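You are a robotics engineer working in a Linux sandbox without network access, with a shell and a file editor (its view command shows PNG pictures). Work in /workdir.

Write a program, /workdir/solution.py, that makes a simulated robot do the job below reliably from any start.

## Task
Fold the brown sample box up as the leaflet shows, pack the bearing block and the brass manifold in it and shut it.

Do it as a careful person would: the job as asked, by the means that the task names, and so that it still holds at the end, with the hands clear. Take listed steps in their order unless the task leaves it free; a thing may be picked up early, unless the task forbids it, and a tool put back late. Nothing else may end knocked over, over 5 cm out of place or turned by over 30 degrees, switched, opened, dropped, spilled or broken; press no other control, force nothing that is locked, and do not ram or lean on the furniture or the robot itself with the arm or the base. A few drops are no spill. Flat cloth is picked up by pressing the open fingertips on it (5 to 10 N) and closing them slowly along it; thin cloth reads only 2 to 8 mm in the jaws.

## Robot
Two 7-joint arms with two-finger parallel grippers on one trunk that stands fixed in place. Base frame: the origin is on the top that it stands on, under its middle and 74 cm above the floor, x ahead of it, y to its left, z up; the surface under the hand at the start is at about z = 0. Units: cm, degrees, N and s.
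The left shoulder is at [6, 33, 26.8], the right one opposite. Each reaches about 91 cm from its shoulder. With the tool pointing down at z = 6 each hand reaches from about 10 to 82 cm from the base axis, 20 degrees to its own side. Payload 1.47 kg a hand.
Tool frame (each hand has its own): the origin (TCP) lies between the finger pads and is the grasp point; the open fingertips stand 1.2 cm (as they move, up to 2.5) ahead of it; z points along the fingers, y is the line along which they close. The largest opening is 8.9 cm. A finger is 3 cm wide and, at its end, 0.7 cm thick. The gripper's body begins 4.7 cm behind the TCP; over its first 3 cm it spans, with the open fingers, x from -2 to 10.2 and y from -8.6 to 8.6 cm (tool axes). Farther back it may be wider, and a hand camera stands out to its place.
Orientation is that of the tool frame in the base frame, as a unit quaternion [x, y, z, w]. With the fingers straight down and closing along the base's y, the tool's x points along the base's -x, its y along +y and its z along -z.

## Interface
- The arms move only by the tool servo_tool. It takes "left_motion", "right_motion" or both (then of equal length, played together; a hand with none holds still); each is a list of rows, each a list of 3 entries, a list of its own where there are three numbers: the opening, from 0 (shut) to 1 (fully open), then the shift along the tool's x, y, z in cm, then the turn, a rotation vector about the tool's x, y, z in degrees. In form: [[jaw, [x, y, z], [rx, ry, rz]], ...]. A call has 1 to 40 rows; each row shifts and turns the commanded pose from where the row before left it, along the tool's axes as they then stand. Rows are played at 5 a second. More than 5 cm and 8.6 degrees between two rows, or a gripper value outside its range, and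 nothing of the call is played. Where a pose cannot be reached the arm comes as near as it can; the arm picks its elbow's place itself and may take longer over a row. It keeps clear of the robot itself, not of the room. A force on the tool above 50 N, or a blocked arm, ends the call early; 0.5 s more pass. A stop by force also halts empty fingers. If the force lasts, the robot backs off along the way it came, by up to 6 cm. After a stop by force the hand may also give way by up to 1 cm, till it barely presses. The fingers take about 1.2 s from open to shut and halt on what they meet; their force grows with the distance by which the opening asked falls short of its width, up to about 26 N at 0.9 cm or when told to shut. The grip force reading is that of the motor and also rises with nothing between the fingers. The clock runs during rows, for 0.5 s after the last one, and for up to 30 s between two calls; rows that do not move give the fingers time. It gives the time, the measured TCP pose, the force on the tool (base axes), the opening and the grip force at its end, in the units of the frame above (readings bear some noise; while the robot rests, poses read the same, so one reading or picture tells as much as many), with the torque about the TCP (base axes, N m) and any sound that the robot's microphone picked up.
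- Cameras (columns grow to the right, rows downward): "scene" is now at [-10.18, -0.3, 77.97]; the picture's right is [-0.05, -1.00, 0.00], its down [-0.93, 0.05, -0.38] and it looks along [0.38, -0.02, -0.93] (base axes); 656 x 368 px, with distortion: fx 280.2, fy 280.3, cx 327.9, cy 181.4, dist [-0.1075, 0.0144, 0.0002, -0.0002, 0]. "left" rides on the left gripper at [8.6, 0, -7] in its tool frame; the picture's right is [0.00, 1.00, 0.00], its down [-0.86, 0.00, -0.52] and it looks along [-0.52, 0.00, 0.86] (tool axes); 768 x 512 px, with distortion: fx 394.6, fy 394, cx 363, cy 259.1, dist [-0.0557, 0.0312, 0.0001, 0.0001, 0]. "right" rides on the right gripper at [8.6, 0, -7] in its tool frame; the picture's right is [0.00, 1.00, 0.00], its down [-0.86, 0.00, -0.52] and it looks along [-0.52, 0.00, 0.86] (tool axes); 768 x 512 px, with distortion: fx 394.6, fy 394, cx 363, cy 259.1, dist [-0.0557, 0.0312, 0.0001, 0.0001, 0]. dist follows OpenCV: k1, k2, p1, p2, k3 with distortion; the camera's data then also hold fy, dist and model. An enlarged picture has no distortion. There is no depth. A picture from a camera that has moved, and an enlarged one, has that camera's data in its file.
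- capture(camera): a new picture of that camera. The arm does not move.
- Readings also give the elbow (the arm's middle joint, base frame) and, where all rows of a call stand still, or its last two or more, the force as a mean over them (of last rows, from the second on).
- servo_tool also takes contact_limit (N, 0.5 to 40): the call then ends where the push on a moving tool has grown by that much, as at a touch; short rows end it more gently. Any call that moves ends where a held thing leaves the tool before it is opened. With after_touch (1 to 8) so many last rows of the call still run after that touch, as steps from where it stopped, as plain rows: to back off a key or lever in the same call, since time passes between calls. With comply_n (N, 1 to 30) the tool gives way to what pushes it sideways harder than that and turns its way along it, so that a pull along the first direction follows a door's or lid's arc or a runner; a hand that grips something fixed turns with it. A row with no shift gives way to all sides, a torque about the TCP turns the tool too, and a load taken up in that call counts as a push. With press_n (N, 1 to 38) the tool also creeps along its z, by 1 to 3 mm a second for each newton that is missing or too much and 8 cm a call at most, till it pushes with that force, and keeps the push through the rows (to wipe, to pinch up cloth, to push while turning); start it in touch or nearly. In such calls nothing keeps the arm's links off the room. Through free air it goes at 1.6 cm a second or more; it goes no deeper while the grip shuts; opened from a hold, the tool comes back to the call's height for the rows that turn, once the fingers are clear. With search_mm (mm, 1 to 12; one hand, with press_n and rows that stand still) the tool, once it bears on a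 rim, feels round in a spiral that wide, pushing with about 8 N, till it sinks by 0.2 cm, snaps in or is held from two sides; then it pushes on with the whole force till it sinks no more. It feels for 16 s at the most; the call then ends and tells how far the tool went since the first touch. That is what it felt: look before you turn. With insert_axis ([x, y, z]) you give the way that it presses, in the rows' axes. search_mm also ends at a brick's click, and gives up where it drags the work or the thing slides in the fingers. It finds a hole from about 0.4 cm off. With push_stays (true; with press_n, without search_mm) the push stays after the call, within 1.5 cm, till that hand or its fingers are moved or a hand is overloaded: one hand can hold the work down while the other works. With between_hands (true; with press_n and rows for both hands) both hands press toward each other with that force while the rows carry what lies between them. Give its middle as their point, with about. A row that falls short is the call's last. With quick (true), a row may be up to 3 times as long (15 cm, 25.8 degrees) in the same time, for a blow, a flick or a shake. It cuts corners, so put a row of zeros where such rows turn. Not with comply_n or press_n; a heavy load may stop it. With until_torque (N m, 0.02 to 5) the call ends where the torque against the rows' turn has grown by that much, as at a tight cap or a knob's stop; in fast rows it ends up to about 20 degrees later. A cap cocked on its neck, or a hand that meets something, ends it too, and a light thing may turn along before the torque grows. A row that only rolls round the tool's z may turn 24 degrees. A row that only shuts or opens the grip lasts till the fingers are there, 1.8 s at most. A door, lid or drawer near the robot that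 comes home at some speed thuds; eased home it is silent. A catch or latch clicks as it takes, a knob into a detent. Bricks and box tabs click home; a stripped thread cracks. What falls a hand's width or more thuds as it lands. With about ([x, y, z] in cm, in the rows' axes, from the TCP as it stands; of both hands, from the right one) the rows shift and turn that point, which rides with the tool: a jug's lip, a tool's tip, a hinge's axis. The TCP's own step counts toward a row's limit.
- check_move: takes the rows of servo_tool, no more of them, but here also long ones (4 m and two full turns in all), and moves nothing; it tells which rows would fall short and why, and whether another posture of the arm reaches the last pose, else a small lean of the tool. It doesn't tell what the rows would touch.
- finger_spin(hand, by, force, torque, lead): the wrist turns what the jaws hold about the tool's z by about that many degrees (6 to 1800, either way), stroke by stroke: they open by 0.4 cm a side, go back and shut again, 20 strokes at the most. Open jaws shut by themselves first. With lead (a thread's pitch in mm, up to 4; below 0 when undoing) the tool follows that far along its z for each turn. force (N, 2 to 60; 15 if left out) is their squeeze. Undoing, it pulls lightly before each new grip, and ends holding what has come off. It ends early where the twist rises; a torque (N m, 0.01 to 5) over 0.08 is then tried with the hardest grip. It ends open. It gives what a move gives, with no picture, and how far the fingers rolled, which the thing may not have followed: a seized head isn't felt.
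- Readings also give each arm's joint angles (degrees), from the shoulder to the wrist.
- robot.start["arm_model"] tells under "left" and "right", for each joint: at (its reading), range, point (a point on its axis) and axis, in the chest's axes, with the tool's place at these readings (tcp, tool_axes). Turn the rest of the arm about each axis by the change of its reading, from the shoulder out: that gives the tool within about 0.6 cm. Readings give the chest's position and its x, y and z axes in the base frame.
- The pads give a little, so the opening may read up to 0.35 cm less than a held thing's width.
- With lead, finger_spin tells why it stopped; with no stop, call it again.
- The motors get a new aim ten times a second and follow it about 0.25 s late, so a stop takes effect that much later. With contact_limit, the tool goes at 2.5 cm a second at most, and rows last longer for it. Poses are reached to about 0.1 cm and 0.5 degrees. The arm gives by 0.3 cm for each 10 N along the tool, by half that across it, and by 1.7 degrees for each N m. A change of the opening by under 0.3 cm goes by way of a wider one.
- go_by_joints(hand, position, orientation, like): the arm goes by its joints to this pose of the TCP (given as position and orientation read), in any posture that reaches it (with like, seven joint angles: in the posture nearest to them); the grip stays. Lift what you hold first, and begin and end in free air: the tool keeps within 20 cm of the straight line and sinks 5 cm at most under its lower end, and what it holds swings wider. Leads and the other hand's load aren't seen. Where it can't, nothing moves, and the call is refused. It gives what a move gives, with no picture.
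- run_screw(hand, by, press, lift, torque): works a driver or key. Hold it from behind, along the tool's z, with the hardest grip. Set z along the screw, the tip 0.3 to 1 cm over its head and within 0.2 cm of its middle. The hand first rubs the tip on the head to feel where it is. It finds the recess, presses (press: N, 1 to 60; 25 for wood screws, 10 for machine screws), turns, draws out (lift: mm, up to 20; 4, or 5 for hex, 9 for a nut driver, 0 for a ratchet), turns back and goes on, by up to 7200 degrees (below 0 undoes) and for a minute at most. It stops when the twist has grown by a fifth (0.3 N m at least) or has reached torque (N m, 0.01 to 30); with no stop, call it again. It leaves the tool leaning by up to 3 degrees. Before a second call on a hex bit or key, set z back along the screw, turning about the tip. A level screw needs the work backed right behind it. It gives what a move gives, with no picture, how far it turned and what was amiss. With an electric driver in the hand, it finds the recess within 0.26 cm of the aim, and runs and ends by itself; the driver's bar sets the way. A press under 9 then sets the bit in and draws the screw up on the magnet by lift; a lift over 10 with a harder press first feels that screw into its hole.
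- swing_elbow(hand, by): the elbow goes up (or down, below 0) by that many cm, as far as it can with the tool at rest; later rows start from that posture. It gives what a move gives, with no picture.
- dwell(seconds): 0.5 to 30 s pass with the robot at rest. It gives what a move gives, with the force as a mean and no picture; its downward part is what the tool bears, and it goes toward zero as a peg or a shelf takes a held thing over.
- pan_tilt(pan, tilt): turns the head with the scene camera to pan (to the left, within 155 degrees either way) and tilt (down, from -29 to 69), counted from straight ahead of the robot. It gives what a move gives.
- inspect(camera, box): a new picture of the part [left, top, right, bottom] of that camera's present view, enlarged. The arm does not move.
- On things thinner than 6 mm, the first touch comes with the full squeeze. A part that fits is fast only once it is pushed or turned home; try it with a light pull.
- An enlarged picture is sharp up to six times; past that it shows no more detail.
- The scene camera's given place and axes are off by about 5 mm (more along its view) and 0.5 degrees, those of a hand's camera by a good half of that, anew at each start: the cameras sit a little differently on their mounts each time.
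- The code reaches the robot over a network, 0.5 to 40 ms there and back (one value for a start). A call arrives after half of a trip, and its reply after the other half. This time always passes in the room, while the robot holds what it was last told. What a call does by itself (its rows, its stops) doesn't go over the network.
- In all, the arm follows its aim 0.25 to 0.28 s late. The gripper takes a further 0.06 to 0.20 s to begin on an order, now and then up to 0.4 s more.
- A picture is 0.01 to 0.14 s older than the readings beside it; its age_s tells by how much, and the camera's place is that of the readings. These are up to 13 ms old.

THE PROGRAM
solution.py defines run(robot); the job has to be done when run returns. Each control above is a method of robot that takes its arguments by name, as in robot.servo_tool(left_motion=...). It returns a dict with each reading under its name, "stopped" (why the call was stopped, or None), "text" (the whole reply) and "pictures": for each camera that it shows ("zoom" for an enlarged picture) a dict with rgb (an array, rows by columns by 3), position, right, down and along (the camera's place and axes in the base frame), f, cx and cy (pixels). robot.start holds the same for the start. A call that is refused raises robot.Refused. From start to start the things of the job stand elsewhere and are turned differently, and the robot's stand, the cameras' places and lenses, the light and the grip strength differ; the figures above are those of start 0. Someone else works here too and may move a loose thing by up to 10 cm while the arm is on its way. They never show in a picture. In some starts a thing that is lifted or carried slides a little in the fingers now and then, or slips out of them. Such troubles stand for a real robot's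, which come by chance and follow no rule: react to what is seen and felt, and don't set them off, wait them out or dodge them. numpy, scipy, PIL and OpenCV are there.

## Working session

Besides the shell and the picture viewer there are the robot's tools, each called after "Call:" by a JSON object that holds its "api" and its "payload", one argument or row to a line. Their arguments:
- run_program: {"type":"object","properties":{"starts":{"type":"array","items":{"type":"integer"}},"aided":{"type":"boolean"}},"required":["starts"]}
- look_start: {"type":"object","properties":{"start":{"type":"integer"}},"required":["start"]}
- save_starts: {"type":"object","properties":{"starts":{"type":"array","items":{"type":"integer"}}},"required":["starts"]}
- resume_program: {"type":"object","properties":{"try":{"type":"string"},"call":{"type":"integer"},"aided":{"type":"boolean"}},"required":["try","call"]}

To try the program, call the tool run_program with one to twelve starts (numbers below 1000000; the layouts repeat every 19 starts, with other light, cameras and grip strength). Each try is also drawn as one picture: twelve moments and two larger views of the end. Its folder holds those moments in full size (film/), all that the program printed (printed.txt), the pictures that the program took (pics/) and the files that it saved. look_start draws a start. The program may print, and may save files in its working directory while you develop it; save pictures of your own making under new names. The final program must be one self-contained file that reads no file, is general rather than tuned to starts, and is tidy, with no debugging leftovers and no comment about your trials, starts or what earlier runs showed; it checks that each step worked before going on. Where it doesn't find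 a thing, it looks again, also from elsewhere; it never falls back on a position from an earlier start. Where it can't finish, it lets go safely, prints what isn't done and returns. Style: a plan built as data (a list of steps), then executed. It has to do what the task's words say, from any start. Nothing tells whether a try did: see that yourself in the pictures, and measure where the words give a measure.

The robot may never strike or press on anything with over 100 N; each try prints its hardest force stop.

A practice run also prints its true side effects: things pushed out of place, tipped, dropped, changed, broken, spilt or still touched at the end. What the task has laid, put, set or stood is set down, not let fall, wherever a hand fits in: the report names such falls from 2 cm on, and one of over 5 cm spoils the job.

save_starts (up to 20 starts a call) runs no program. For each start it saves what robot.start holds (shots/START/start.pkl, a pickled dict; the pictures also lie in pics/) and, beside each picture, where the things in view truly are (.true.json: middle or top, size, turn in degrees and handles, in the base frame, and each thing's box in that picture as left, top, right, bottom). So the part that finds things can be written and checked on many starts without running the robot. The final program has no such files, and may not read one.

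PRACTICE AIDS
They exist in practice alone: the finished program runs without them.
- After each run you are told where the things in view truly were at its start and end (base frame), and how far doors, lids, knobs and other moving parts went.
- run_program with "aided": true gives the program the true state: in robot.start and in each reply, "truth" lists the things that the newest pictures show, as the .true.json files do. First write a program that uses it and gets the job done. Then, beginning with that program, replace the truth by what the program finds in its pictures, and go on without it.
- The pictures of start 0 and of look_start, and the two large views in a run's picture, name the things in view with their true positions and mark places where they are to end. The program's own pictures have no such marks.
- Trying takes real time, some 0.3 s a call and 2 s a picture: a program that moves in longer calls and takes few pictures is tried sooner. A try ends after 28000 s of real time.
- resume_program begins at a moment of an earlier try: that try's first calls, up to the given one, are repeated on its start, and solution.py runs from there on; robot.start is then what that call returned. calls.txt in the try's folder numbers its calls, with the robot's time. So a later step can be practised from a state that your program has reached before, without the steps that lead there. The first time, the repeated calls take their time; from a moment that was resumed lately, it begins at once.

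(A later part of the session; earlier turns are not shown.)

```bash
cd /workdir; ls; ls src dev; cat src/a_geom.py; cat src/c_arm.py; cat src/z_dev.py; cat src/x1.py
```

```text
dev
pics
runs
shots
solution.py
src
start0
v
dev:
e1.py
e10.py
e11.py
e12.py
e13.py
e14.py
e15.py
e16.py
e17.py
e18.py
e19.py
e2.py
e20.py
e3.py
e4.py
e5.py
e6.py
e7.py
e8.py
e9.py
kin0.py
lib0.py
lib1.py
mk.sh
pr.sh
prim.py
prim2.py
sheet.py
t.py
t2.py
t3.py
t4.py
vis.py

src:
a_geom.py
c_arm.py
x1.py
z_dev.py
"""Folds the sample box as its leaflet shows, packs the bearing block and the manifold, and shuts it.

Units are cm, degrees and N. The box frame has its origin on the table under the middle of the box's
bottom, y toward the lid and x toward the side wall that is far from the robot while the box is folded.
The job is the list PLAN at the end of this file.
"""
import re
from collections import namedtuple
from itertools import product

import cv2
import numpy as np
from scipy.optimize import least_squares
from scipy.spatial.transform import Rotation


class Trouble(Exception):
    """A step did not go as meant."""


# ---------------------------------------------------------------- geometry

X, Y, Z = np.eye(3)
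OPEN = 8.89                      # widest opening of the jaws
TIP = np.array([0, 0, 2.45])     # end of the shut fingers, in the tool frame
FINGER_END = 0.65                # thickness of a finger at its end
CAMERA_PITCH = 31.1              # angle between a hand's camera and its fingers

Pose = namedtuple('Pose', 'p R opening', defaults=[None])


def sind(a):
    return np.sin(np.radians(a))


def cosd(a):
    return np.cos(np.radians(a))


def wrap(a, period=360):
    return (a + period / 2) % period - period / 2


def unit(v):
    return np.asarray(v, float) / np.linalg.norm(v)


def heading(azimuth):
    return np.array([cosd(azimuth), sind(azimuth), 0])


def azimuth(v):
    return np.degrees(np.arctan2(v[1], v[0]))


def turn(axis, angle):
    return Rotation.from_rotvec(unit(axis) * np.radians(angle)).as_matrix()


def tool_axes(z, x):
    z = unit(z)
    x = unit(x - z * (x @ z))
    return np.column_stack([x, np.cross(z, x), z])


def down(camera, lean=0, toward=0):
    """Fingers down, the camera on the side of one azimuth, the wrist leaning toward another."""
    return turn(heading(toward + 90), lean) @ tool_axes(-Z, heading(camera))


def finger_reach(opening):
    """How far the fingertips stand ahead of the TCP."""
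    return np.sqrt(5.5 ** 2 - (0.49 * opening - 0.81) ** 2) - 3.0


def pad_end(R, side, opening):
    """In the tool frame, the end of the pad of the finger that lies toward side."""
    return np.array([0, np.sign(R[:, 1] @ side) * opening / 2, finger_reach(opening)])


def between(a, b, count):
    """Evenly spaced values after a, up to and with b."""
    return np.linspace(a, b, count + 1)[1:]


class Place(namedtuple('Place', 'x y yaw')):
    """A frame that lies on the table."""

    @property
    def origin(self):
        return np.array([self.x, self.y, 0.0])

    @property
    def axes(self):
        c, s = cosd(self.yaw), sind(self.yaw)
        return np.array([[c, -s, 0], [s, c, 0], [0, 0, 1]])

    def world(self, points):
        return np.asarray(points, float) @ self.axes.T + self.origin

    def local(self, points):
        return (np.asarray(points, float) - self.origin) @ self.axes

    def tool(self, point, R, tool_point=TIP, opening=None):
        """The pose that brings a point of the tool, turned as R, to a point of this frame."""
        R = self.axes @ R
        return Pose(self.world(point) - R @ tool_point, R, opening)

    def toward(self, other, part):
        return Place(self.x + part * (other.x - self.x), self.y + part * (other.y - self.y),
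                     self.yaw + part * wrap(other.yaw - self.yaw))

    def near(self, other, distance, angle):
        return self.distance(other) < distance and abs(wrap(self.yaw - other.yaw)) < angle

    def distance(self, other):
        return np.hypot(self.x - other.x, self.y - other.y)


BASE = Place(0, 0, 0)


def rectangle(x0, x1, y0, y1):
    return [(x0, y0), (x1, y0), (x1, y1), (x0, y1)]


def at_height(points, z):
    return np.array([(x, y, z) for x, y in points], float)


# ---------------------------------------------------------------- arms

class Linkage:
    """The joints of one arm, to tell beforehand where it reaches and what it would touch."""

    def __init__(self, model, chest):
        self.zero = np.array(model['at'])
        self.low, self.high = np.array(model['range']).T + [[3], [-3]]
        self.points = np.array(model['point']) + chest
        self.axes = np.array([unit(axis) for axis in model['axis']])
        self.tcp = np.array(model['tcp']) + chest
        self.tool = Rotation.from_matrix(np.array(model['tool_axes']).T).as_matrix()
        self.foot = self.points[0] * [1, 1, 0]

    def forward(self, joints):
        """The tool's pose, and a point and the direction of each joint's axis."""
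        turns = Rotation.from_rotvec(self.axes * np.radians(joints - self.zero)[:, None]).as_matrix()
        R, shift, points, axes = np.eye(3), np.zeros(3), np.empty((7, 3)), np.empty((7, 3))
        for i in range(7):
            points[i], axes[i] = R @ self.points[i] + shift, R @ self.axes[i]
            R = R @ turns[i]
            shift = points[i] - R @ self.points[i]
        return Pose(R @ self.tcp + shift, R @ self.tool), points, axes

    def solve(self, pose, joints):
        """Joint angles near the given ones that reach the pose, or None."""
        for _ in range(30):
            now, points, axes = self.forward(joints)
            miss = np.r_[pose.p - now.p, 20 * Rotation.from_matrix(pose.R @ now.R.T).as_rotvec()]
            if np.linalg.norm(miss) < 0.05:
                return joints
            jacobian = np.vstack([np.cross(axes, now.p - points).T, 20 * axes.T])
            step = np.degrees(jacobian.T @ np.linalg.solve(jacobian @ jacobian.T + 2 * np.eye(6), miss))
            joints = np.clip(joints + step * min(1, 25 / np.abs(step).max()), self.low, self.high)
        return None

    def posture(self, pose):
        """Joint angles that reach the pose with the elbow up, or None."""
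        bearing = azimuth(pose.p - 24.7 * pose.R[:, 2] - self.foot)
        seed = np.array([self.axes[0][2] * bearing, -10, 0, 120, 0, 70, 0])
        found = [self.solve(pose, seed + np.r_[np.zeros(6), roll]) for roll in (-120, 0, 120)]
        found = [joints for joints in found if joints is not None and abs(joints[2]) < 35]
        return min(found, key=lambda joints: np.abs(joints - seed)[:6].sum(), default=None)

    def balls(self, joints, opening):
        """Balls (x, y, z, radius) that cover the hand and the forearm."""
        pose, points, _ = self.forward(joints)
        hand = [(-3.3, 0, -10, 2.6), (5, 0, -9, 2.5), (9, 0, -8.2, 2.8)]
        hand += [(0, 0, z, 4.7) for z in (-16, -21, -25)]
        for side in (-1, 1):
            hand += [(x, side * (opening / 2 + 0.5), z, 0.8) for x in (-0.8, 0.8) for z in (1.3, -0.5)]
            hand += [(0, side * (3.4 + 0.4 * opening), -4.7, 1.7), (0, side * 2.2, -7.5, 3), (0, side * 2.2, -11.5, 3.2)]
        hand = np.array(hand)
        hand[:, :3] = hand[:, :3] @ pose.R.T + pose.p
        forearm = np.linspace(points[5], points[4], 6)
        return np.vstack([hand, np.c_[forearm, np.full(6, 5.0)]])


class Rig:
    """The robot and its newest readings."""

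    def __init__(self, robot):
        self.robot = robot
        self.readings = robot.start
        self.heard = ''
        self.left, self.right = self.hands = Hand(self, 'left'), Hand(self, 'right')

    def call(self, control, **arguments):
        try:
            self.readings = getattr(self.robot, control)(**arguments)
        except self.robot.Refused as refusal:
            raise Trouble(f'{control} was refused: {refusal}')
        self.heard += self.readings.get('heard') or ''
        note(self.readings)  #D
        if self.readings['stopped']:
            for hand in self.hands:
                hand.take_aim_from_readings()
        return self.readings['stopped']

    def play(self, ways, step=4.0, swivel=8.0, rest=0, carrying=False, **options):
        """Moves the hands together along their ways. Returns whether a touch ended that early."""
        ways = {hand: hand.divide(way, step, swivel) for hand, way in ways.items()}
        count = max(len(way) for way in ways.values()) + rest
        for hand, way in ways.items():
            way += (way[-1:] or [hand.aim]) * (count - len(way))
        while any(ways.values()):
            rows = {hand.name + '_motion': [hand.row_to(pose) for pose in way[:40]] for hand, way in ways.items()}
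            stopped = self.call('servo_tool', **rows, **options)
            played = 40
            if 'out of reach' in self.readings['text']:
                for hand in ways:
                    hand.take_aim_from_readings()
                raise Trouble('a pose was out of reach')
            if stopped and 'left the tool' in stopped and not carrying:
                row = re.search(r'row (\d+)', self.readings['text'])
                played = int(row.group(1)) if row else 1
                ways = {hand: way[played:] or way[-1:] for hand, way in ways.items()}
                return self.play(ways, step + 0.5, swivel + 0.3, **options)
            if stopped and 'contact_limit' in options and 'left the tool' not in stopped:
                return True
            if stopped:
                raise Trouble(stopped)
            ways = {hand: way[played:] for hand, way in ways.items()}
        return False


class Hand:
    """One arm with its gripper; aim is the pose that it was last told."""

    def __init__(self, rig, name):
        self.rig, self.name = rig, name
        self.side = 1 if name == 'left' else -1
        self.arm = Linkage(rig.readings['arm_model'][name], np.array(rig.readings['chest position']))
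        self.aim = self.pose._replace(opening=min(OPEN, self.width))

    def reading(self, what):
        return np.array(self.rig.readings[f'{self.name}_{what}'], float)

    @property
    def pose(self):
        return Pose(self.reading('position'), Rotation.from_quat(self.reading('orientation')).as_matrix())

    @property
    def width(self):
        return float(self.reading('gripper_width'))

    @property
    def force(self):
        return self.reading('mean force' if f'{self.name}_mean force' in self.rig.readings else 'contact_force')

    def take_aim_from_readings(self):
        self.aim = self.pose._replace(opening=self.aim.opening)

    def divide(self, way, step, swivel):
        """The way as poses that lie no more than one row apart."""
        last, poses = self.aim, []
        for pose in way:
            opening = last.opening if pose.opening is None else pose.opening
            spin = Rotation.from_matrix(last.R.T @ pose.R).as_rotvec()
            rows = max(np.linalg.norm(pose.p - last.p) / step, np.degrees(np.linalg.norm(spin)) / swivel)
            for part in between(0, 1, max(1, int(np.ceil(rows - 1e-6)))):
                R = last.R @ Rotation.from_rotvec(spin * part).as_matrix()
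                poses.append(Pose(last.p + part * (pose.p - last.p), R, opening))
            last = poses[-1]
        return poses

    def row_to(self, pose):
        last, self.aim = self.aim, pose
        return [float(np.clip(pose.opening / OPEN, 0, 1)), (last.R.T @ (pose.p - last.p)).tolist(),
                np.degrees(Rotation.from_matrix(last.R.T @ pose.R).as_rotvec()).tolist()]

    def move(self, *way, **options):
        return self.rig.play({self: way}, **options)

    def shift(self, by, **options):
        return self.move(self.aim._replace(p=self.aim.p + by), **options)

    def grip(self, opening):
        self.move(self.aim._replace(opening=opening))
        if opening > self.width + 0.5:
            self.move(rest=4)

    def rise(self, height):
        if self.aim.p[2] < height - 0.5:
            self.shift(Z * (height - self.aim.p[2]))

    def travel(self, pose, height=37):
        """Goes to a pose in free air by way of a height that clears all that stands on the table."""
        above = pose._replace(p=np.r_[pose.p[:2], max(height, pose.p[2])])
        joints = self.arm.posture(above)
        if joints is None:
            raise Trouble(f'the {self.name} arm does not reach {pose.p.round()}')
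        self.rise(height)
        stopped = self.rig.call('go_by_joints', hand=self.name, position=above.p.tolist(),
                                orientation=Rotation.from_matrix(above.R).as_quat().tolist(), like=joints.tolist())
        if stopped:
            raise Trouble(stopped)
        self.take_aim_from_readings()
        self.move(pose)

    def bear_down(self, newtons):
        """Presses straight down, without pushing sideways, on what the fingertips touch."""
        for _ in range(7):
            miss = newtons * Z - self.force
            if abs(miss[2]) < 2 and np.hypot(*miss[:2]) < 2:
                return
            self.shift(-miss * [0.045, 0.045, 0.027], step=0.3, rest=3)
            if self.force[2] < 2:
                break
        if self.force[2] < 0.7 * newtons:
            raise Trouble(f'the {self.name} hand found nothing to press on')


# ---- development only
import pickle, base64, traceback
np.set_printoptions(precision=2, suppress=True, linewidth=200)
_LOG = open('log.txt', 'w')
DEV = dict(calls=0, time=0.0, k=0, old={}, truth={})
def log(*a): print('%6.1f' % DEV['time'], *a, file=_LOG, flush=True)
def note(r):
    DEV['time'] = r.get('time', DEV['time'])
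    extra = [l for l in r['text'].split('\n') if not l.startswith(('time', 'left_', 'right_', 'chest', 'head', 'left joints', 'right joints', 'stops so far'))]
    if extra: log('   >>', r['stopped'], '|', ' | '.join(extra)[:260])
class Counting:
    def __init__(s, robot): s.r = robot; s.start = robot.start; s.Refused = robot.Refused
    def __getattr__(s, name):
        def f(**kw):
            DEV['calls'] += 1
            return getattr(s.r, name)(**kw)
        return f
def keep(reply, camera):
    DEV['k'] += 1
    pic = reply['pictures'][camera]; T = {t['name'].replace('brown sample ', ''): t for t in reply.get('truth') or []}
    cv2.imwrite('p%02d.png' % DEV['k'], pic['rgb'][:, :, ::-1])
    pickle.dump(dict({k: v for k, v in pic.items() if k != 'rgb'}, truth=T, camera=camera), open('p%02d.pkl' % DEV['k'], 'wb'))
    DEV['truth'].update(T)
    b = T.get('box'); old = DEV['old']
    ch = {k: t['now'] for k, t in T.items() if 'now' in t and k.startswith('box') and abs(t['now'] - old.get(k, 0)) > 0.6}
    old.update(ch)
    log('  [%d %s]' % (DEV['k'], camera[0]), b and (b['centre'], b['yaw'], b['tilt']), ' '.join('%s=%g' % (''.join(w[0] for w in k[4:].split()), v) for k, v in ch.items()))
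def show(hand, tag='', frame=None):
    f = frame or BASE; p, R, _ = hand.pose
    log('  ', tag, hand.name[0], 'tip', f.local(p + R @ TIP), 'err', (p - hand.aim.p) @ f.axes, 'F', hand.force @ f.axes, 'w', hand.width, hand.reading('joint angles').round().astype(int))
def overhead(hand, x, y, height, camera):
    R = down(camera) @ turn(Y, CAMERA_PITCH)
    return BASE.tool((x, y, height), R, np.array([8.6, 0, -7]), 0)
def run(robot):
    rig = Rig(Counting(robot))
    snap = lambda c: keep(rig.robot.capture(camera=c), c)
    rig.play({h: [h.aim._replace(p=np.r_[h.aim.p[:2], 40], opening=0)] for h in rig.hands})
    rig.call('pan_tilt', pan=0, tilt=62)
    for h in rig.hands: h.travel(overhead(h, 38, 45 * h.side, 56, 0)); show(h)
    for c in ('scene', 'left', 'right'): snap(c)
    for h in rig.hands: h.travel(overhead(h, 60, 17 * h.side, 54, 0)); show(h)
    for c in ('left', 'right'): snap(c)
```

```bash
cd /workdir; cat dev/prim.py; cat dev/prim2.py
```

```text
OPEN=8.89
def tipz(w): return -3.0+np.sqrt(5.5**2-(0.49*w-0.81)**2)
def give(R,F):
    z=R[:,2]; F=np.asarray(F,float); a=(F@z)*z
    return 0.03*a+0.06*(F-a)
def padpt(R,out,w):
    """tip of the pad of the finger that lies towards 'out'"""
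    return np.array([0,np.sign(R[:,1]@out)*w/2,tipz(w)])
def rise(b,h,z=24):
    p,R=b.cmd[h]
    if p[2]<z: b.move(h,[(p-R[:,2]*6,R),(np.r_[(p-R[:,2]*6)[:2],max(z,(p-R[:,2]*6)[2])],R)])
    b.sync(h) if 0 else None
def lean_on(b,h,N):
    for k in range(6):
        F=b.F(h); e=np.array([0,0,N])-F
        if k and abs(e[2])<2 and np.hypot(*e[:2])<2: break
        p,Q=b.cmd[h]; b.move(h,[(p-e*[0.045,0.045,0.027],Q)],0.3,rest=3)
    b.show(h,'hold %d'%k)
def hold(b,h,xy,R,N=30,go=True):
    low=np.array([xy[0],xy[1],0.29+1.4*abs(R[2,0])])
    if go: b.goto(h,*b.W(low-R[:,2]*20,R))
    b.move(h,[(*b.W(low-R[:,2]*8,R),0),b.W(low-R[:,2]*1.0,R),b.W(low,R),b.W(low-[0,0,0.2],R)],rest=3)
    lean_on(b,h,N)
def wall(b,h,hinge,out,L,cam,top=130,secs=0,go=True,w=4.0,side=0,lap=1.6,back=(),upd=None):
    """raise the flap whose hinge passes 'hinge', lying towards azimuth 'out'"""
    o=hv(out); R=down(out+cam,6,out); pt=padpt(R,o,w); H=np.array([hinge[0],hinge[1],0.]); Z=np.array([0,0,1.])
    P=lambda d,z:b.W(H+o*d+Z*z,R,pt)
    push=lambda:b.F(h)@b.B@o
    def at():
        p,Q=b.pose(h); v=b.B.T@(p+Q@pt-b.o)-H; return np.array([v@o,v[2]])
    if go: b.goto(h,*P(L+0.7,22))
    b.move(h,[(*P(L+0.8,3),w/OPEN)])
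    for k in range(4):
        b.move(h,[P(L+0.8,0.5),P(L+0.7,0.04),P(L+0.1,0.04),P(L-0.45,0.04)],rest=3); d=L-0.45; log('   touch',at(),push())
        d-=min(0.8,(12-push())*0.062); b.move(h,[P(d,0.04)],rest=2); log('   push',at(),push())
        b.move(h,[P(d-(L-0.7)*(1-cosd(a)),0.04+(L-0.28)*sind(a)) for a in range(5,51,5)],rest=3); log('   lift',at(),push()); f=push(); b.angles(h,'lifted')
        b.move(h,[P(L+0.9,(L-0.28)*sind(50))]); upd(b,h) if upd else b.angles(h,'released',update=True)
        if f>2: break
    H=H+side*hv(out+90); r=L-lap
    b.move(h,[P(L+0.9,0.35)])
    b.move(h,[P(L*cosd(a),0.15+L*sind(a)-lap) for a in range(22,90,6)]); b.show(h,'90')
    def A(a):
        Q=down(out+cam,6+max(0,a-130)*0.5,out); return b.W(H+o*(r*cosd(a)+0.15*sind(a))+Z*(0.15+r*sind(a)-0.15*cosd(a)),Q,pt)
    def ang():
        v=at()-[0,0.15]; return np.degrees(np.arctan2(v[1],v[0])+np.arcsin(0.15/np.linalg.norm(v)))-2
    c=top+2; b.move(h,[A(a) for a in np.linspace(90,c,9)],rest=3)
    for k in range(4):
        if ang()>top-1: break
        c+=1.3*(top-ang()); b.move(h,[A(c)],rest=3)
    b.show(h,'top %d %.1f'%(k,ang())); b.angles(h,'top')
    b.last=b.r.dwell(seconds=secs)
    b.move(h,[A(a) for a in np.linspace(c,top*0.6-18,9)],rest=1); b.angles(h,'rest')
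    pin=padpt(R,-o,w); I=lambda a:b.W(H+o*(r*cosd(a)-0.15*sind(a))+Z*(0.15+r*sind(a)),R,pin)
    for bk in back:
        b.move(h,[I(100),I(90),I(bk)],rest=3); b.angles(h,'back %d'%bk)
        b.move(h,[I(100)],rest=1); b.angles(h,'rest')
    p,Q=b.cmd[h]; b.move(h,[(p+[0,0,5],Q)])
def ear(b,h,s,e,alpha,cam,top=150,go=False,r=4.0,secs=5,lean=22):
    piv=np.array([s*8.8,e*7.85,0])
    def P(a,z,off=0):
        R=down(cam,np.interp(a,[40,90,140],[lean,0,-8]),90-90*s)
        d=np.array([-s*sind(a),e*cosd(a),0]); m=np.array([-s*cosd(a),-e*sind(a),0])
        sup=1.5*abs(R[:,0]@m)+np.interp(a,[40,90,140],[0.75,1.2,0.8])*abs(R[:,1]@m)+0.15+off
        return b.W(piv+r*d-sup*m+[0,0,z],R)
    if go: b.goto(h,*P(-20,20,1))
    b.move(h,[(*P(-20,8,0.7),0),P(-20,0.9,0.7)])
    b.move(h,[P(a,0.9) for a in np.linspace(-20,40,9)],rest=1); b.show(h,'ear40'); b.angles(h)
    b.move(h,[P(a,0.9+np.clip((a-40)/50,0,1)*0.7) for a in np.linspace(45,top,16)],rest=2); b.show(h,'ear'); b.angles(h,'top'); b.last=b.r.dwell(seconds=secs)
    b.move(h,[P(a,1.6) for a in np.linspace(top,95,6)]+[P(95,1.6,1),P(95,9,1)]); b.angles(h,'rest')

def carry(b,h,c,yaw,w,to,yaw2,zto=0):
    R=down(yaw); R2=down(yaw2); z=tipz(w)+0.15; j=(w+2.5)/OPEN
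    b.goto(h,np.array([c[0],c[1],22]),R)
    b.move(h,[(np.array([c[0],c[1],z]),R,j)]); b.grip(h,0); b.move(h,[],rest=2); b.show(h,'gripped')
    b.move(h,[(np.array([c[0],c[1],z+8]),R),(np.array([to[0],to[1],z+8]),R2),(np.array([to[0],to[1],z+zto+0.5]),R2),(np.array([to[0],to[1],z+zto]),R2)],rest=1); b.show(h,'set')
    b.grip(h,(w+1.2)/OPEN); b.move(h,[(np.array([to[0],to[1],22]),R2)])
def upright(b,h,s,y,cam):
    R=down(cam); sup=1.5*abs(R[0,0])+1.2*abs(R[0,1])
    P=lambda x,z:b.W([s*(x+sup),y,z],R)
    b.move(h,[P(11.5,8),P(11.5,2.2),P(10.2,2.2),P(8.7,2.2)],rest=4); b.angles(h,'upright')
    b.move(h,[P(10.5,2.2),P(10.5,9)]); b.angles(h,'rest')
def stroke(b,h,hinge,out,L,cam,N=7,top=40,w=4.0,go=False,edge=None):
    o=hv(out); R=down(out+cam,6,out); pt=padpt(R,o,w); H=np.array([hinge[0],hinge[1],0.]); Z=np.array([0,0,1.])
    P=lambda d,z:b.W(H+o*d+Z*z,R,pt)
    push=lambda:b.F(h)@b.B@o
    def at():
        p,Q=b.pose(h); v=b.B.T@(p+Q@pt-b.o)-H; return np.array([v@o,v[2]])
    if go: b.goto(h,*P(L+0.7,22))
    b.move(h,[(*P(L+0.8,3),w/OPEN)])
    for k in range(4):
        b.move(h,[P(L+0.8,0.5),P(L+0.7,0.04),P(L+0.1,0.04),P(L-0.3,0.04)],rest=3); d=L-0.3; log('   touch',at(),push())
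        d-=min(0.8,(N-push())*0.062); b.move(h,[P(d,0.04)],rest=2); log('   push',at(),push())
        r=L-N*0.062
        b.move(h,[P(d-r*(1-cosd(a)),0.04+(L-0.28)*sind(a)) for a in np.linspace(0,top,13)[1:]],rest=3); log('   lift',at(),b.B.T@b.F(h)); f=push(); b.angles(h,'lifted')
        b.move(h,[P(L+0.9,(L-0.28)*sind(top))]); b.angles(h,'released',update=True)
        if f>1.2: break
def sidelift(b,h,s,e,x,rad,cam,N=6,top=35,w=7.0,lean=15,go=False,toe=0):
    """raise the chain at the front (e=-1) or back (e=1) by its side edge at s*x, rad from the hinge"""
    out=90-90*s+toe*s*e; o=hv(out); R=down(out+cam,lean,out); pt=padpt(R,o,w)
    P=lambda d,a,z=0:b.W(np.array([s*x,e*(8.15+rad*cosd(a)),z+rad*sind(a)])+o*d,R,pt)
    push=lambda:b.F(h)@b.B@o
    def at():
        p,Q=b.pose(h); return b.B.T@(p+Q@pt-b.o)
    if go: b.goto(h,*P(0.8,0,22))
    b.move(h,[(*P(0.8,0,3),w/OPEN)])
    for k in range(3):
        b.move(h,[P(0.8,0,0.5),P(0.7,0,0.04),P(0.1,0,0.04),P(-0.3,0,0.04)],rest=3); d=-0.3; log('   touch',at(),b.B.T@b.F(h))
        d-=min(0.8,(N-push())*0.062); b.move(h,[P(d,0,0.04)],rest=2); log('   push',at(),b.B.T@b.F(h))
        b.move(h,[P(d,a,0.04) for a in np.linspace(0,top,11)[1:]],rest=3); log('   lift',at(),b.B.T@b.F(h)); f=push(); b.angles(h,'lifted')
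        b.move(h,[P(2,top)]); b.angles(h,'released',update=True)
        if f>1.2: break
def chain(b,h,hinge,out,C,cam,top=90,lap=1.2,w=4.0,lean=10,secs=4):
    o=hv(out); R=down(out+cam,lean,out); pt=padpt(R,o,w); H=np.array([hinge[0],hinge[1],0.]); Z=np.array([0,0,1.])
    P=lambda d,z:b.W(H+o*d+Z*z,R,pt)
    b.move(h,[P(C+1.8,3),P(C+1.6,0.1),P(C-0.1,0.1)],rest=2); b.show(h,'at')
    a0=np.degrees(np.arcsin(lap/C))
    for lo,hi in ((a0,30),(30,60),(60,top)):
        b.move(h,[P(C*cosd(a)-0.15,0.1+C*sind(a)-lap) for a in np.linspace(lo,hi,8)[1:]],rest=2); b.show(h,hi); b.angles(h)
    b.last=b.r.dwell(seconds=secs)
    b.move(h,[P(C*cosd(a)+0.5,C*sind(a)-lap) for a in np.linspace(top,40,6)]); b.angles(h,'rest')
def rollover(b,h,cam=0):
    def Pz(T,w,lean):
        R=down(cam,lean,-90); return (*b.W([0,T[0],T[1]],R,padpt(R,hv(90),w)+(0)),w/OPEN)
    w=6
    b.move(h,[Pz((-18.5,11),w,15),Pz((-18.5,6.5),w,15)]); b.angles(h,'before')
    C=10.0
    b.move(h,[Pz((-8.15-C*cosd(a)-0.9,C*sind(a)),w,15) for a in np.linspace(45,90,9)],rest=2); b.show(h,'up'); b.angles(h)
    def T(be,r=4.1):
        piv=np.array([-8.15+0.7*sind(be/2),5.7+0.7*cosd(be/2)]); u=np.array([sind(be),cosd(be)]); n=np.array([-cosd(be),sind(be)])
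        return piv+r*u+0.15*n-np.array([0.65*max(0,cosd(be)),0])
    for lo,hi in ((0,45),(45,75),(75,95)):
        b.move(h,[Pz(T(be),w,15) for be in np.linspace(lo,hi,6)[1:]],rest=2); b.show(h,hi); b.angles(h)
    for be,lean in ((105,15),(120,12),(135,8),(150,4),(162,0)):
        t=T(be,3.8); w=(t[0]+8.45)/cosd(lean)
        b.move(h,[Pz(t,w,lean)],rest=3); b.show(h,be); b.angles(h)
    R=down(cam); b.move(h,[(*b.W([0,-7.8,2.2],R),0)],rest=8); b.show(h,'pinch'); b.angles(h)
    b.grip(h,2.5/OPEN); b.move(h,[b.W([0,-7.8,12],R)]); b.angles(h+' scene','rest')

def unhold(b,h,to):
    p,R=b.cmd[h]; b.move(h,[(p-R[:,2]*1.5+[0,0,.3],R)],0.4); b.sync(h); p,R=b.cmd[h]
    b.move(h,[(p-R[:,2]*10,R),b.W(to,b.B.T@R)])
def roll2(b,h,cam=0):
    u=lambda a:np.array([-cosd(a),sind(a)])
    def knee(th,ga): return np.array([-8.15,0.15])+5.55*u(th)+0.7*u((th+ga)/2)
    def Pz(T,w,lean):
        R=down(cam,lean,-90); return (*b.W([0,T[0],T[1]],R,padpt(R,hv(90),w)),w/OPEN)
    def T(th,ga,r):
        return knee(th,ga)+r*u(ga)+0.15*u(ga-90)-np.array([0.65*np.clip((180-ga)/10,0,1),0])
    w=8; lean=5
    b.move(h,[Pz((-17.5,12),w,lean),Pz((-16.5,8.2),w,lean)]); b.angles(h,'before')
    path=[(50,68,4.4),(68,95,4.4),(74,120,4.4),(76,140,4.4),(78,160,4.4),(81,180,4.4)]
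    for p,q in zip(path,path[1:]):
        b.move(h,[Pz(T(*(np.array(p)+(np.array(q)-p)*t)),w,lean) for t in np.linspace(0,1,6)[1:]],rest=2); b.show(h,q); b.angles(h)
    for ga in (197,214,231,246):
        t=np.array([-7.46,5.65 if ga>205 else 6])+4.55*u(ga)+0.15*u(ga-90); w=(t[0]+8.6)
        b.move(h,[Pz(t,w,0)],rest=2); b.show(h,t); b.angles(h)
    b.shift(h,[0,0,0.25],rest=2); b.show(h,'ease')
    def G(w,lean,z):
        R=down(cam,lean,-90); return (*b.W([0,-8.3,z],R,padpt(R,hv(-90),w)),0)
    z=1.5
    for lean in (3,6,9,3,0,3,6):
        w=b.last[h+'_gripper_width']; b.move(h,[G(max(1,w-0.5),lean,z)],turn=2,rest=2); b.show(h,lean); b.angles(h)
        if b.last[h+'_gripper_width']<1.2: break
    b.move(h,[G(1,0,z)],turn=2,rest=2); b.show(h,'pinch'); b.angles(h)
    b.shift(h,[0,0,-0.5],0.25,rest=2); b.show(h,'press'); b.angles(h)
    b.grip(h,3/OPEN); b.grip(h,3/OPEN); R=down(cam); b.move(h,[b.W([0,-7.8,12],R)]); b.angles(h+' scene','rest')
def roll3(b,h,cam=0,cam2=0):
    u=lambda a:np.array([-cosd(a),sind(a)])
    def knee(th,ga): return np.array([-8.15,0.15])+5.55*u(th)+0.7*u(th+np.clip(ga-th-25,(ga-th)/2,95))
    R=down(cam,5,-90); sup=1.5*abs(R[1,0])+0.65*abs(R[1,1])
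    def T(th,ga,r):
        t=knee(th,ga)+r*u(ga)+0.15*u(ga-90)+np.array([sup*np.clip((ga-180)/15,-1,1),0])
        return b.W([0,t[0],t[1]],R)
    b.move(h,[(*b.W([0,-18,12],R),0),b.W([0,-17,8],R)]); b.angles(h,'before')
    path=[(50,68,4.4),(68,95,4.4),(74,120,4.4),(77,140,4.3),(80,160,4.1),(84,180,4.0),(88,200,4.0),(89,220,4.2),(89,240,4.3)]
    for p,q in zip(path,path[1:]):
        b.move(h,[T(*(np.array(p)+(np.array(q)-p)*t)) for t in np.linspace(0,1,6)[1:]],rest=2); b.show(h,q); b.angles(h)
    b.last=b.r.dwell(seconds=3)
    b.move(h,[T(89,225,4.3),T(89,210,4.3),T(88,195,4.5),b.W([0,-2,8],R),b.W([0,-5,11],R)]); b.angles(h,'rest')
    R=down(cam2); 
    def J(y,z,w): return (*b.W([0,y,z],R,padpt(R,hv(-90),w)),max(0,w/OPEN))
    b.move(h,[J(-13.5,10,6.8),J(-13.5,2.9,6.8)]); b.angles(h,'round')
    b.move(h,[J(-8.3-5.6*cosd(a),min(3.3,5.55*sind(a)-1.1),6.8) for a in np.linspace(45,89,9)],rest=2); b.show(h,'wall'); b.angles(h)
    for ga,z in ((200,3.2),(210,2.5),(220,1.8),(230,1.2),(240,0.7),(250,0.6),(260,1.0),(268,1.5)):
        e=np.array([-7.52,6.0])+5.2*u(ga)+0.15*u(ga-90); w=e[0]+8.35-0.35
        p,Q,j=J(-8.35,z,w+0.25); b.move(h,[(p,Q,w/OPEN)],0.4,rest=2); b.show(h,ga); b.angles(h)
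    p,Q,j=J(-8.3,1.6,1); b.move(h,[(p,Q,0)],rest=4); b.show(h,'pinch'); b.angles(h)
    b.shift(h,[0,0,-0.8],0.25,rest=2); b.show(h,'press'); b.angles(h)
    b.shift(h,[0,0,0.4],0.25); b.grip(h,3/OPEN); b.grip(h,3/OPEN); b.move(h,[b.W([0,-7.8,12],R)]); b.angles(h+' scene','rest')
def roll4(b,h,cam=0):
    def J(y,z,w,lean,sq=0):
        R=down(cam,lean,-90); return (*b.W([0,y,z],R,padpt(R,hv(-90),w)),max(0,(w-sq)/OPEN))
    b.move(h,[J(-13.5,11,8.6,7),J(-13.5,4.0,8.6,7)]); b.angles(h,'round')
    b.move(h,[J(-8.3-5.6*cosd(a),np.interp(a,[45,89],[4.0,4.7]),np.interp(a,[45,89],[8.6,7]),7) for a in np.linspace(45,89,9)],rest=2); b.show(h,'wall'); b.angles(h)
    b.move(h,[J(-8.35,4.7,6,7),J(-8.35,4.7,5.5,7,0.7)],rest=3); b.show(h,'squeeze'); b.angles(h)
    for z,lean,w in ((3.7,6,5.45),(2.7,5,5.2),(1.8,4,4.6),(1.0,3,3.8),(0.45,2,2.8),(0.45,0,2.0),(1.0,0,1.4),(1.6,0,1.0)):
        b.move(h,[J(-8.35,z,w,lean,0.5)],0.3,rest=2); b.show(h,z); b.angles(h)
    b.grip(h,0); b.show(h,'pinch'); b.angles(h)
    b.shift(h,[0,0,-0.8],0.25,rest=2); b.show(h,'press'); b.angles(h)
    b.shift(h,[0,0,0.4],0.25); b.grip(h,3/OPEN); b.grip(h,3/OPEN); b.angles(h,'open'); b.move(h,[b.W([0,-7.8,12],down(cam))]); b.angles(h+' scene','rest')
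def strip(b,g,x=0,N=12):
    R=down(0,30,-90); low=np.array([x,-7.85,5.85+0.33])
    b.move(g,[(*b.W(low-R[:,2]*8,R),0),b.W(low+[0,0,1],R),b.W(low,R),b.W(low-[0,0,0.2],R)],rest=3); lean_on(b,g,N)
def lidpose(b,bw,ps,r,lam=25):
    t=np.array([8.15,0.15])+5.55*np.array([cosd(bw),sind(bw)])+r*np.array([cosd(ps),sind(ps)])+0.15*np.array([sind(ps),-cosd(ps)])
    e=0.65*np.array([cosd(lam),-sind(lam)]); n=np.array([sind(ps),-cosd(ps)])
    t=t+e*np.clip(e@n*8,-1,1)
    return b.W([0,t[0],t[1]],down(0,lam,90))
def lidframe(b,cam):
    T=b.angles(cam); yaw=T['box']['yaw'] if 'box' in T else b.yaw; c=np.array(T['box lid']['centre']); log('   lid',c,T.get('box',{}).get('centre'),T.get('box',{}).get('tilt'))
    b.setbox(c-21.1*hv(yaw+90),yaw)
def swing(b,a,back=0):
    Q=Rax([1,0,0],-a); R=Q@down(90,37,-90)
    return b.W(np.array([0,8.15,0.15])+Q@np.array([8.65,-6.65,1.85])-R[:,2]*back,R)
def lidpt(al,r,bw=88):
    return np.array([8.15+5.55*cosd(bw),0.15+5.55*sind(bw)])+r*np.array([-cosd(al),sind(al)])+0.15*np.array([sind(al),cosd(al)])
def claw(b,x,al,r,lam,w,cam=180,bw=88):
    """rear fingertip on the lid at r"""
    R=down(cam,lam,90); A=lidpt(al,r,bw)+max(0,0.65*sind(lam-al))*np.array([sind(al),cosd(al)])
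    return (*b.W([x,A[0],A[1]],R,padpt(R,hv(90),w)),w/OPEN)
def tuck(b,x,al,r,fl,rb,cam=180,bw=88):
    A=lidpt(al,r,bw); g=180-al+fl
    K=lidpt(al,15.2,bw)-0.15*np.array([sind(al),cosd(al)])
    B=K+rb*np.array([cosd(g),sind(g)])+0.15*np.array([sind(g),-cosd(g)])
    d=B-A; lam=np.degrees(np.arctan2(d[1],-d[0])); log('    tuck',al,fl,A,B,'lam %.1f w %.2f'%(lam,np.hypot(*d)))
    return claw(b,x,al,r,lam,np.hypot(*d),cam,bw)
def inside(b,cam,tag=''):
    T=b.angles(cam,tag)
    if 'box' in T: c=np.array(T['box']['centre']); yaw=T['box']['yaw']; b.setbox(c+0.1*hv(yaw+90),yaw)
def chainpt(bw,l,r):
    ps=bw+l; return np.array([8.15,0.15])+5.55*np.array([cosd(bw),sind(bw)])+r*np.array([cosd(ps),sind(ps)])+0.15*np.array([sind(ps),-cosd(ps)])
def edge(b,x,t,lam,side,w=0,cam=0):
    """tip edge (side=-1: the one toward -y) of the shut fingers at t; lam: lean toward +y"""
    R=down(cam,lam,90); pt=np.array([0,np.sign(R[1,1])*side*0.65,2.45])
    return (*b.W([x,t[0],t[1]],R,pt),0)
def cup(b,x,A,lam,w,cam=0):
    R=down(cam,lam,90); return (*b.W([x,A[0],A[1]],R,padpt(R,hv(-90),w)),min(1,w/OPEN))
def cup2(b,x,al,r,B=(8.35,4.3)):
    A=chainpt(90,90-al,r); d=np.array(B)-A; log('    cup',al,A,np.degrees(np.arctan2(-d[1],d[0])),np.hypot(*d))
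    return cup(b,x,A,np.degrees(np.arctan2(-d[1],d[0])),min(OPEN,np.hypot(*d)))
```

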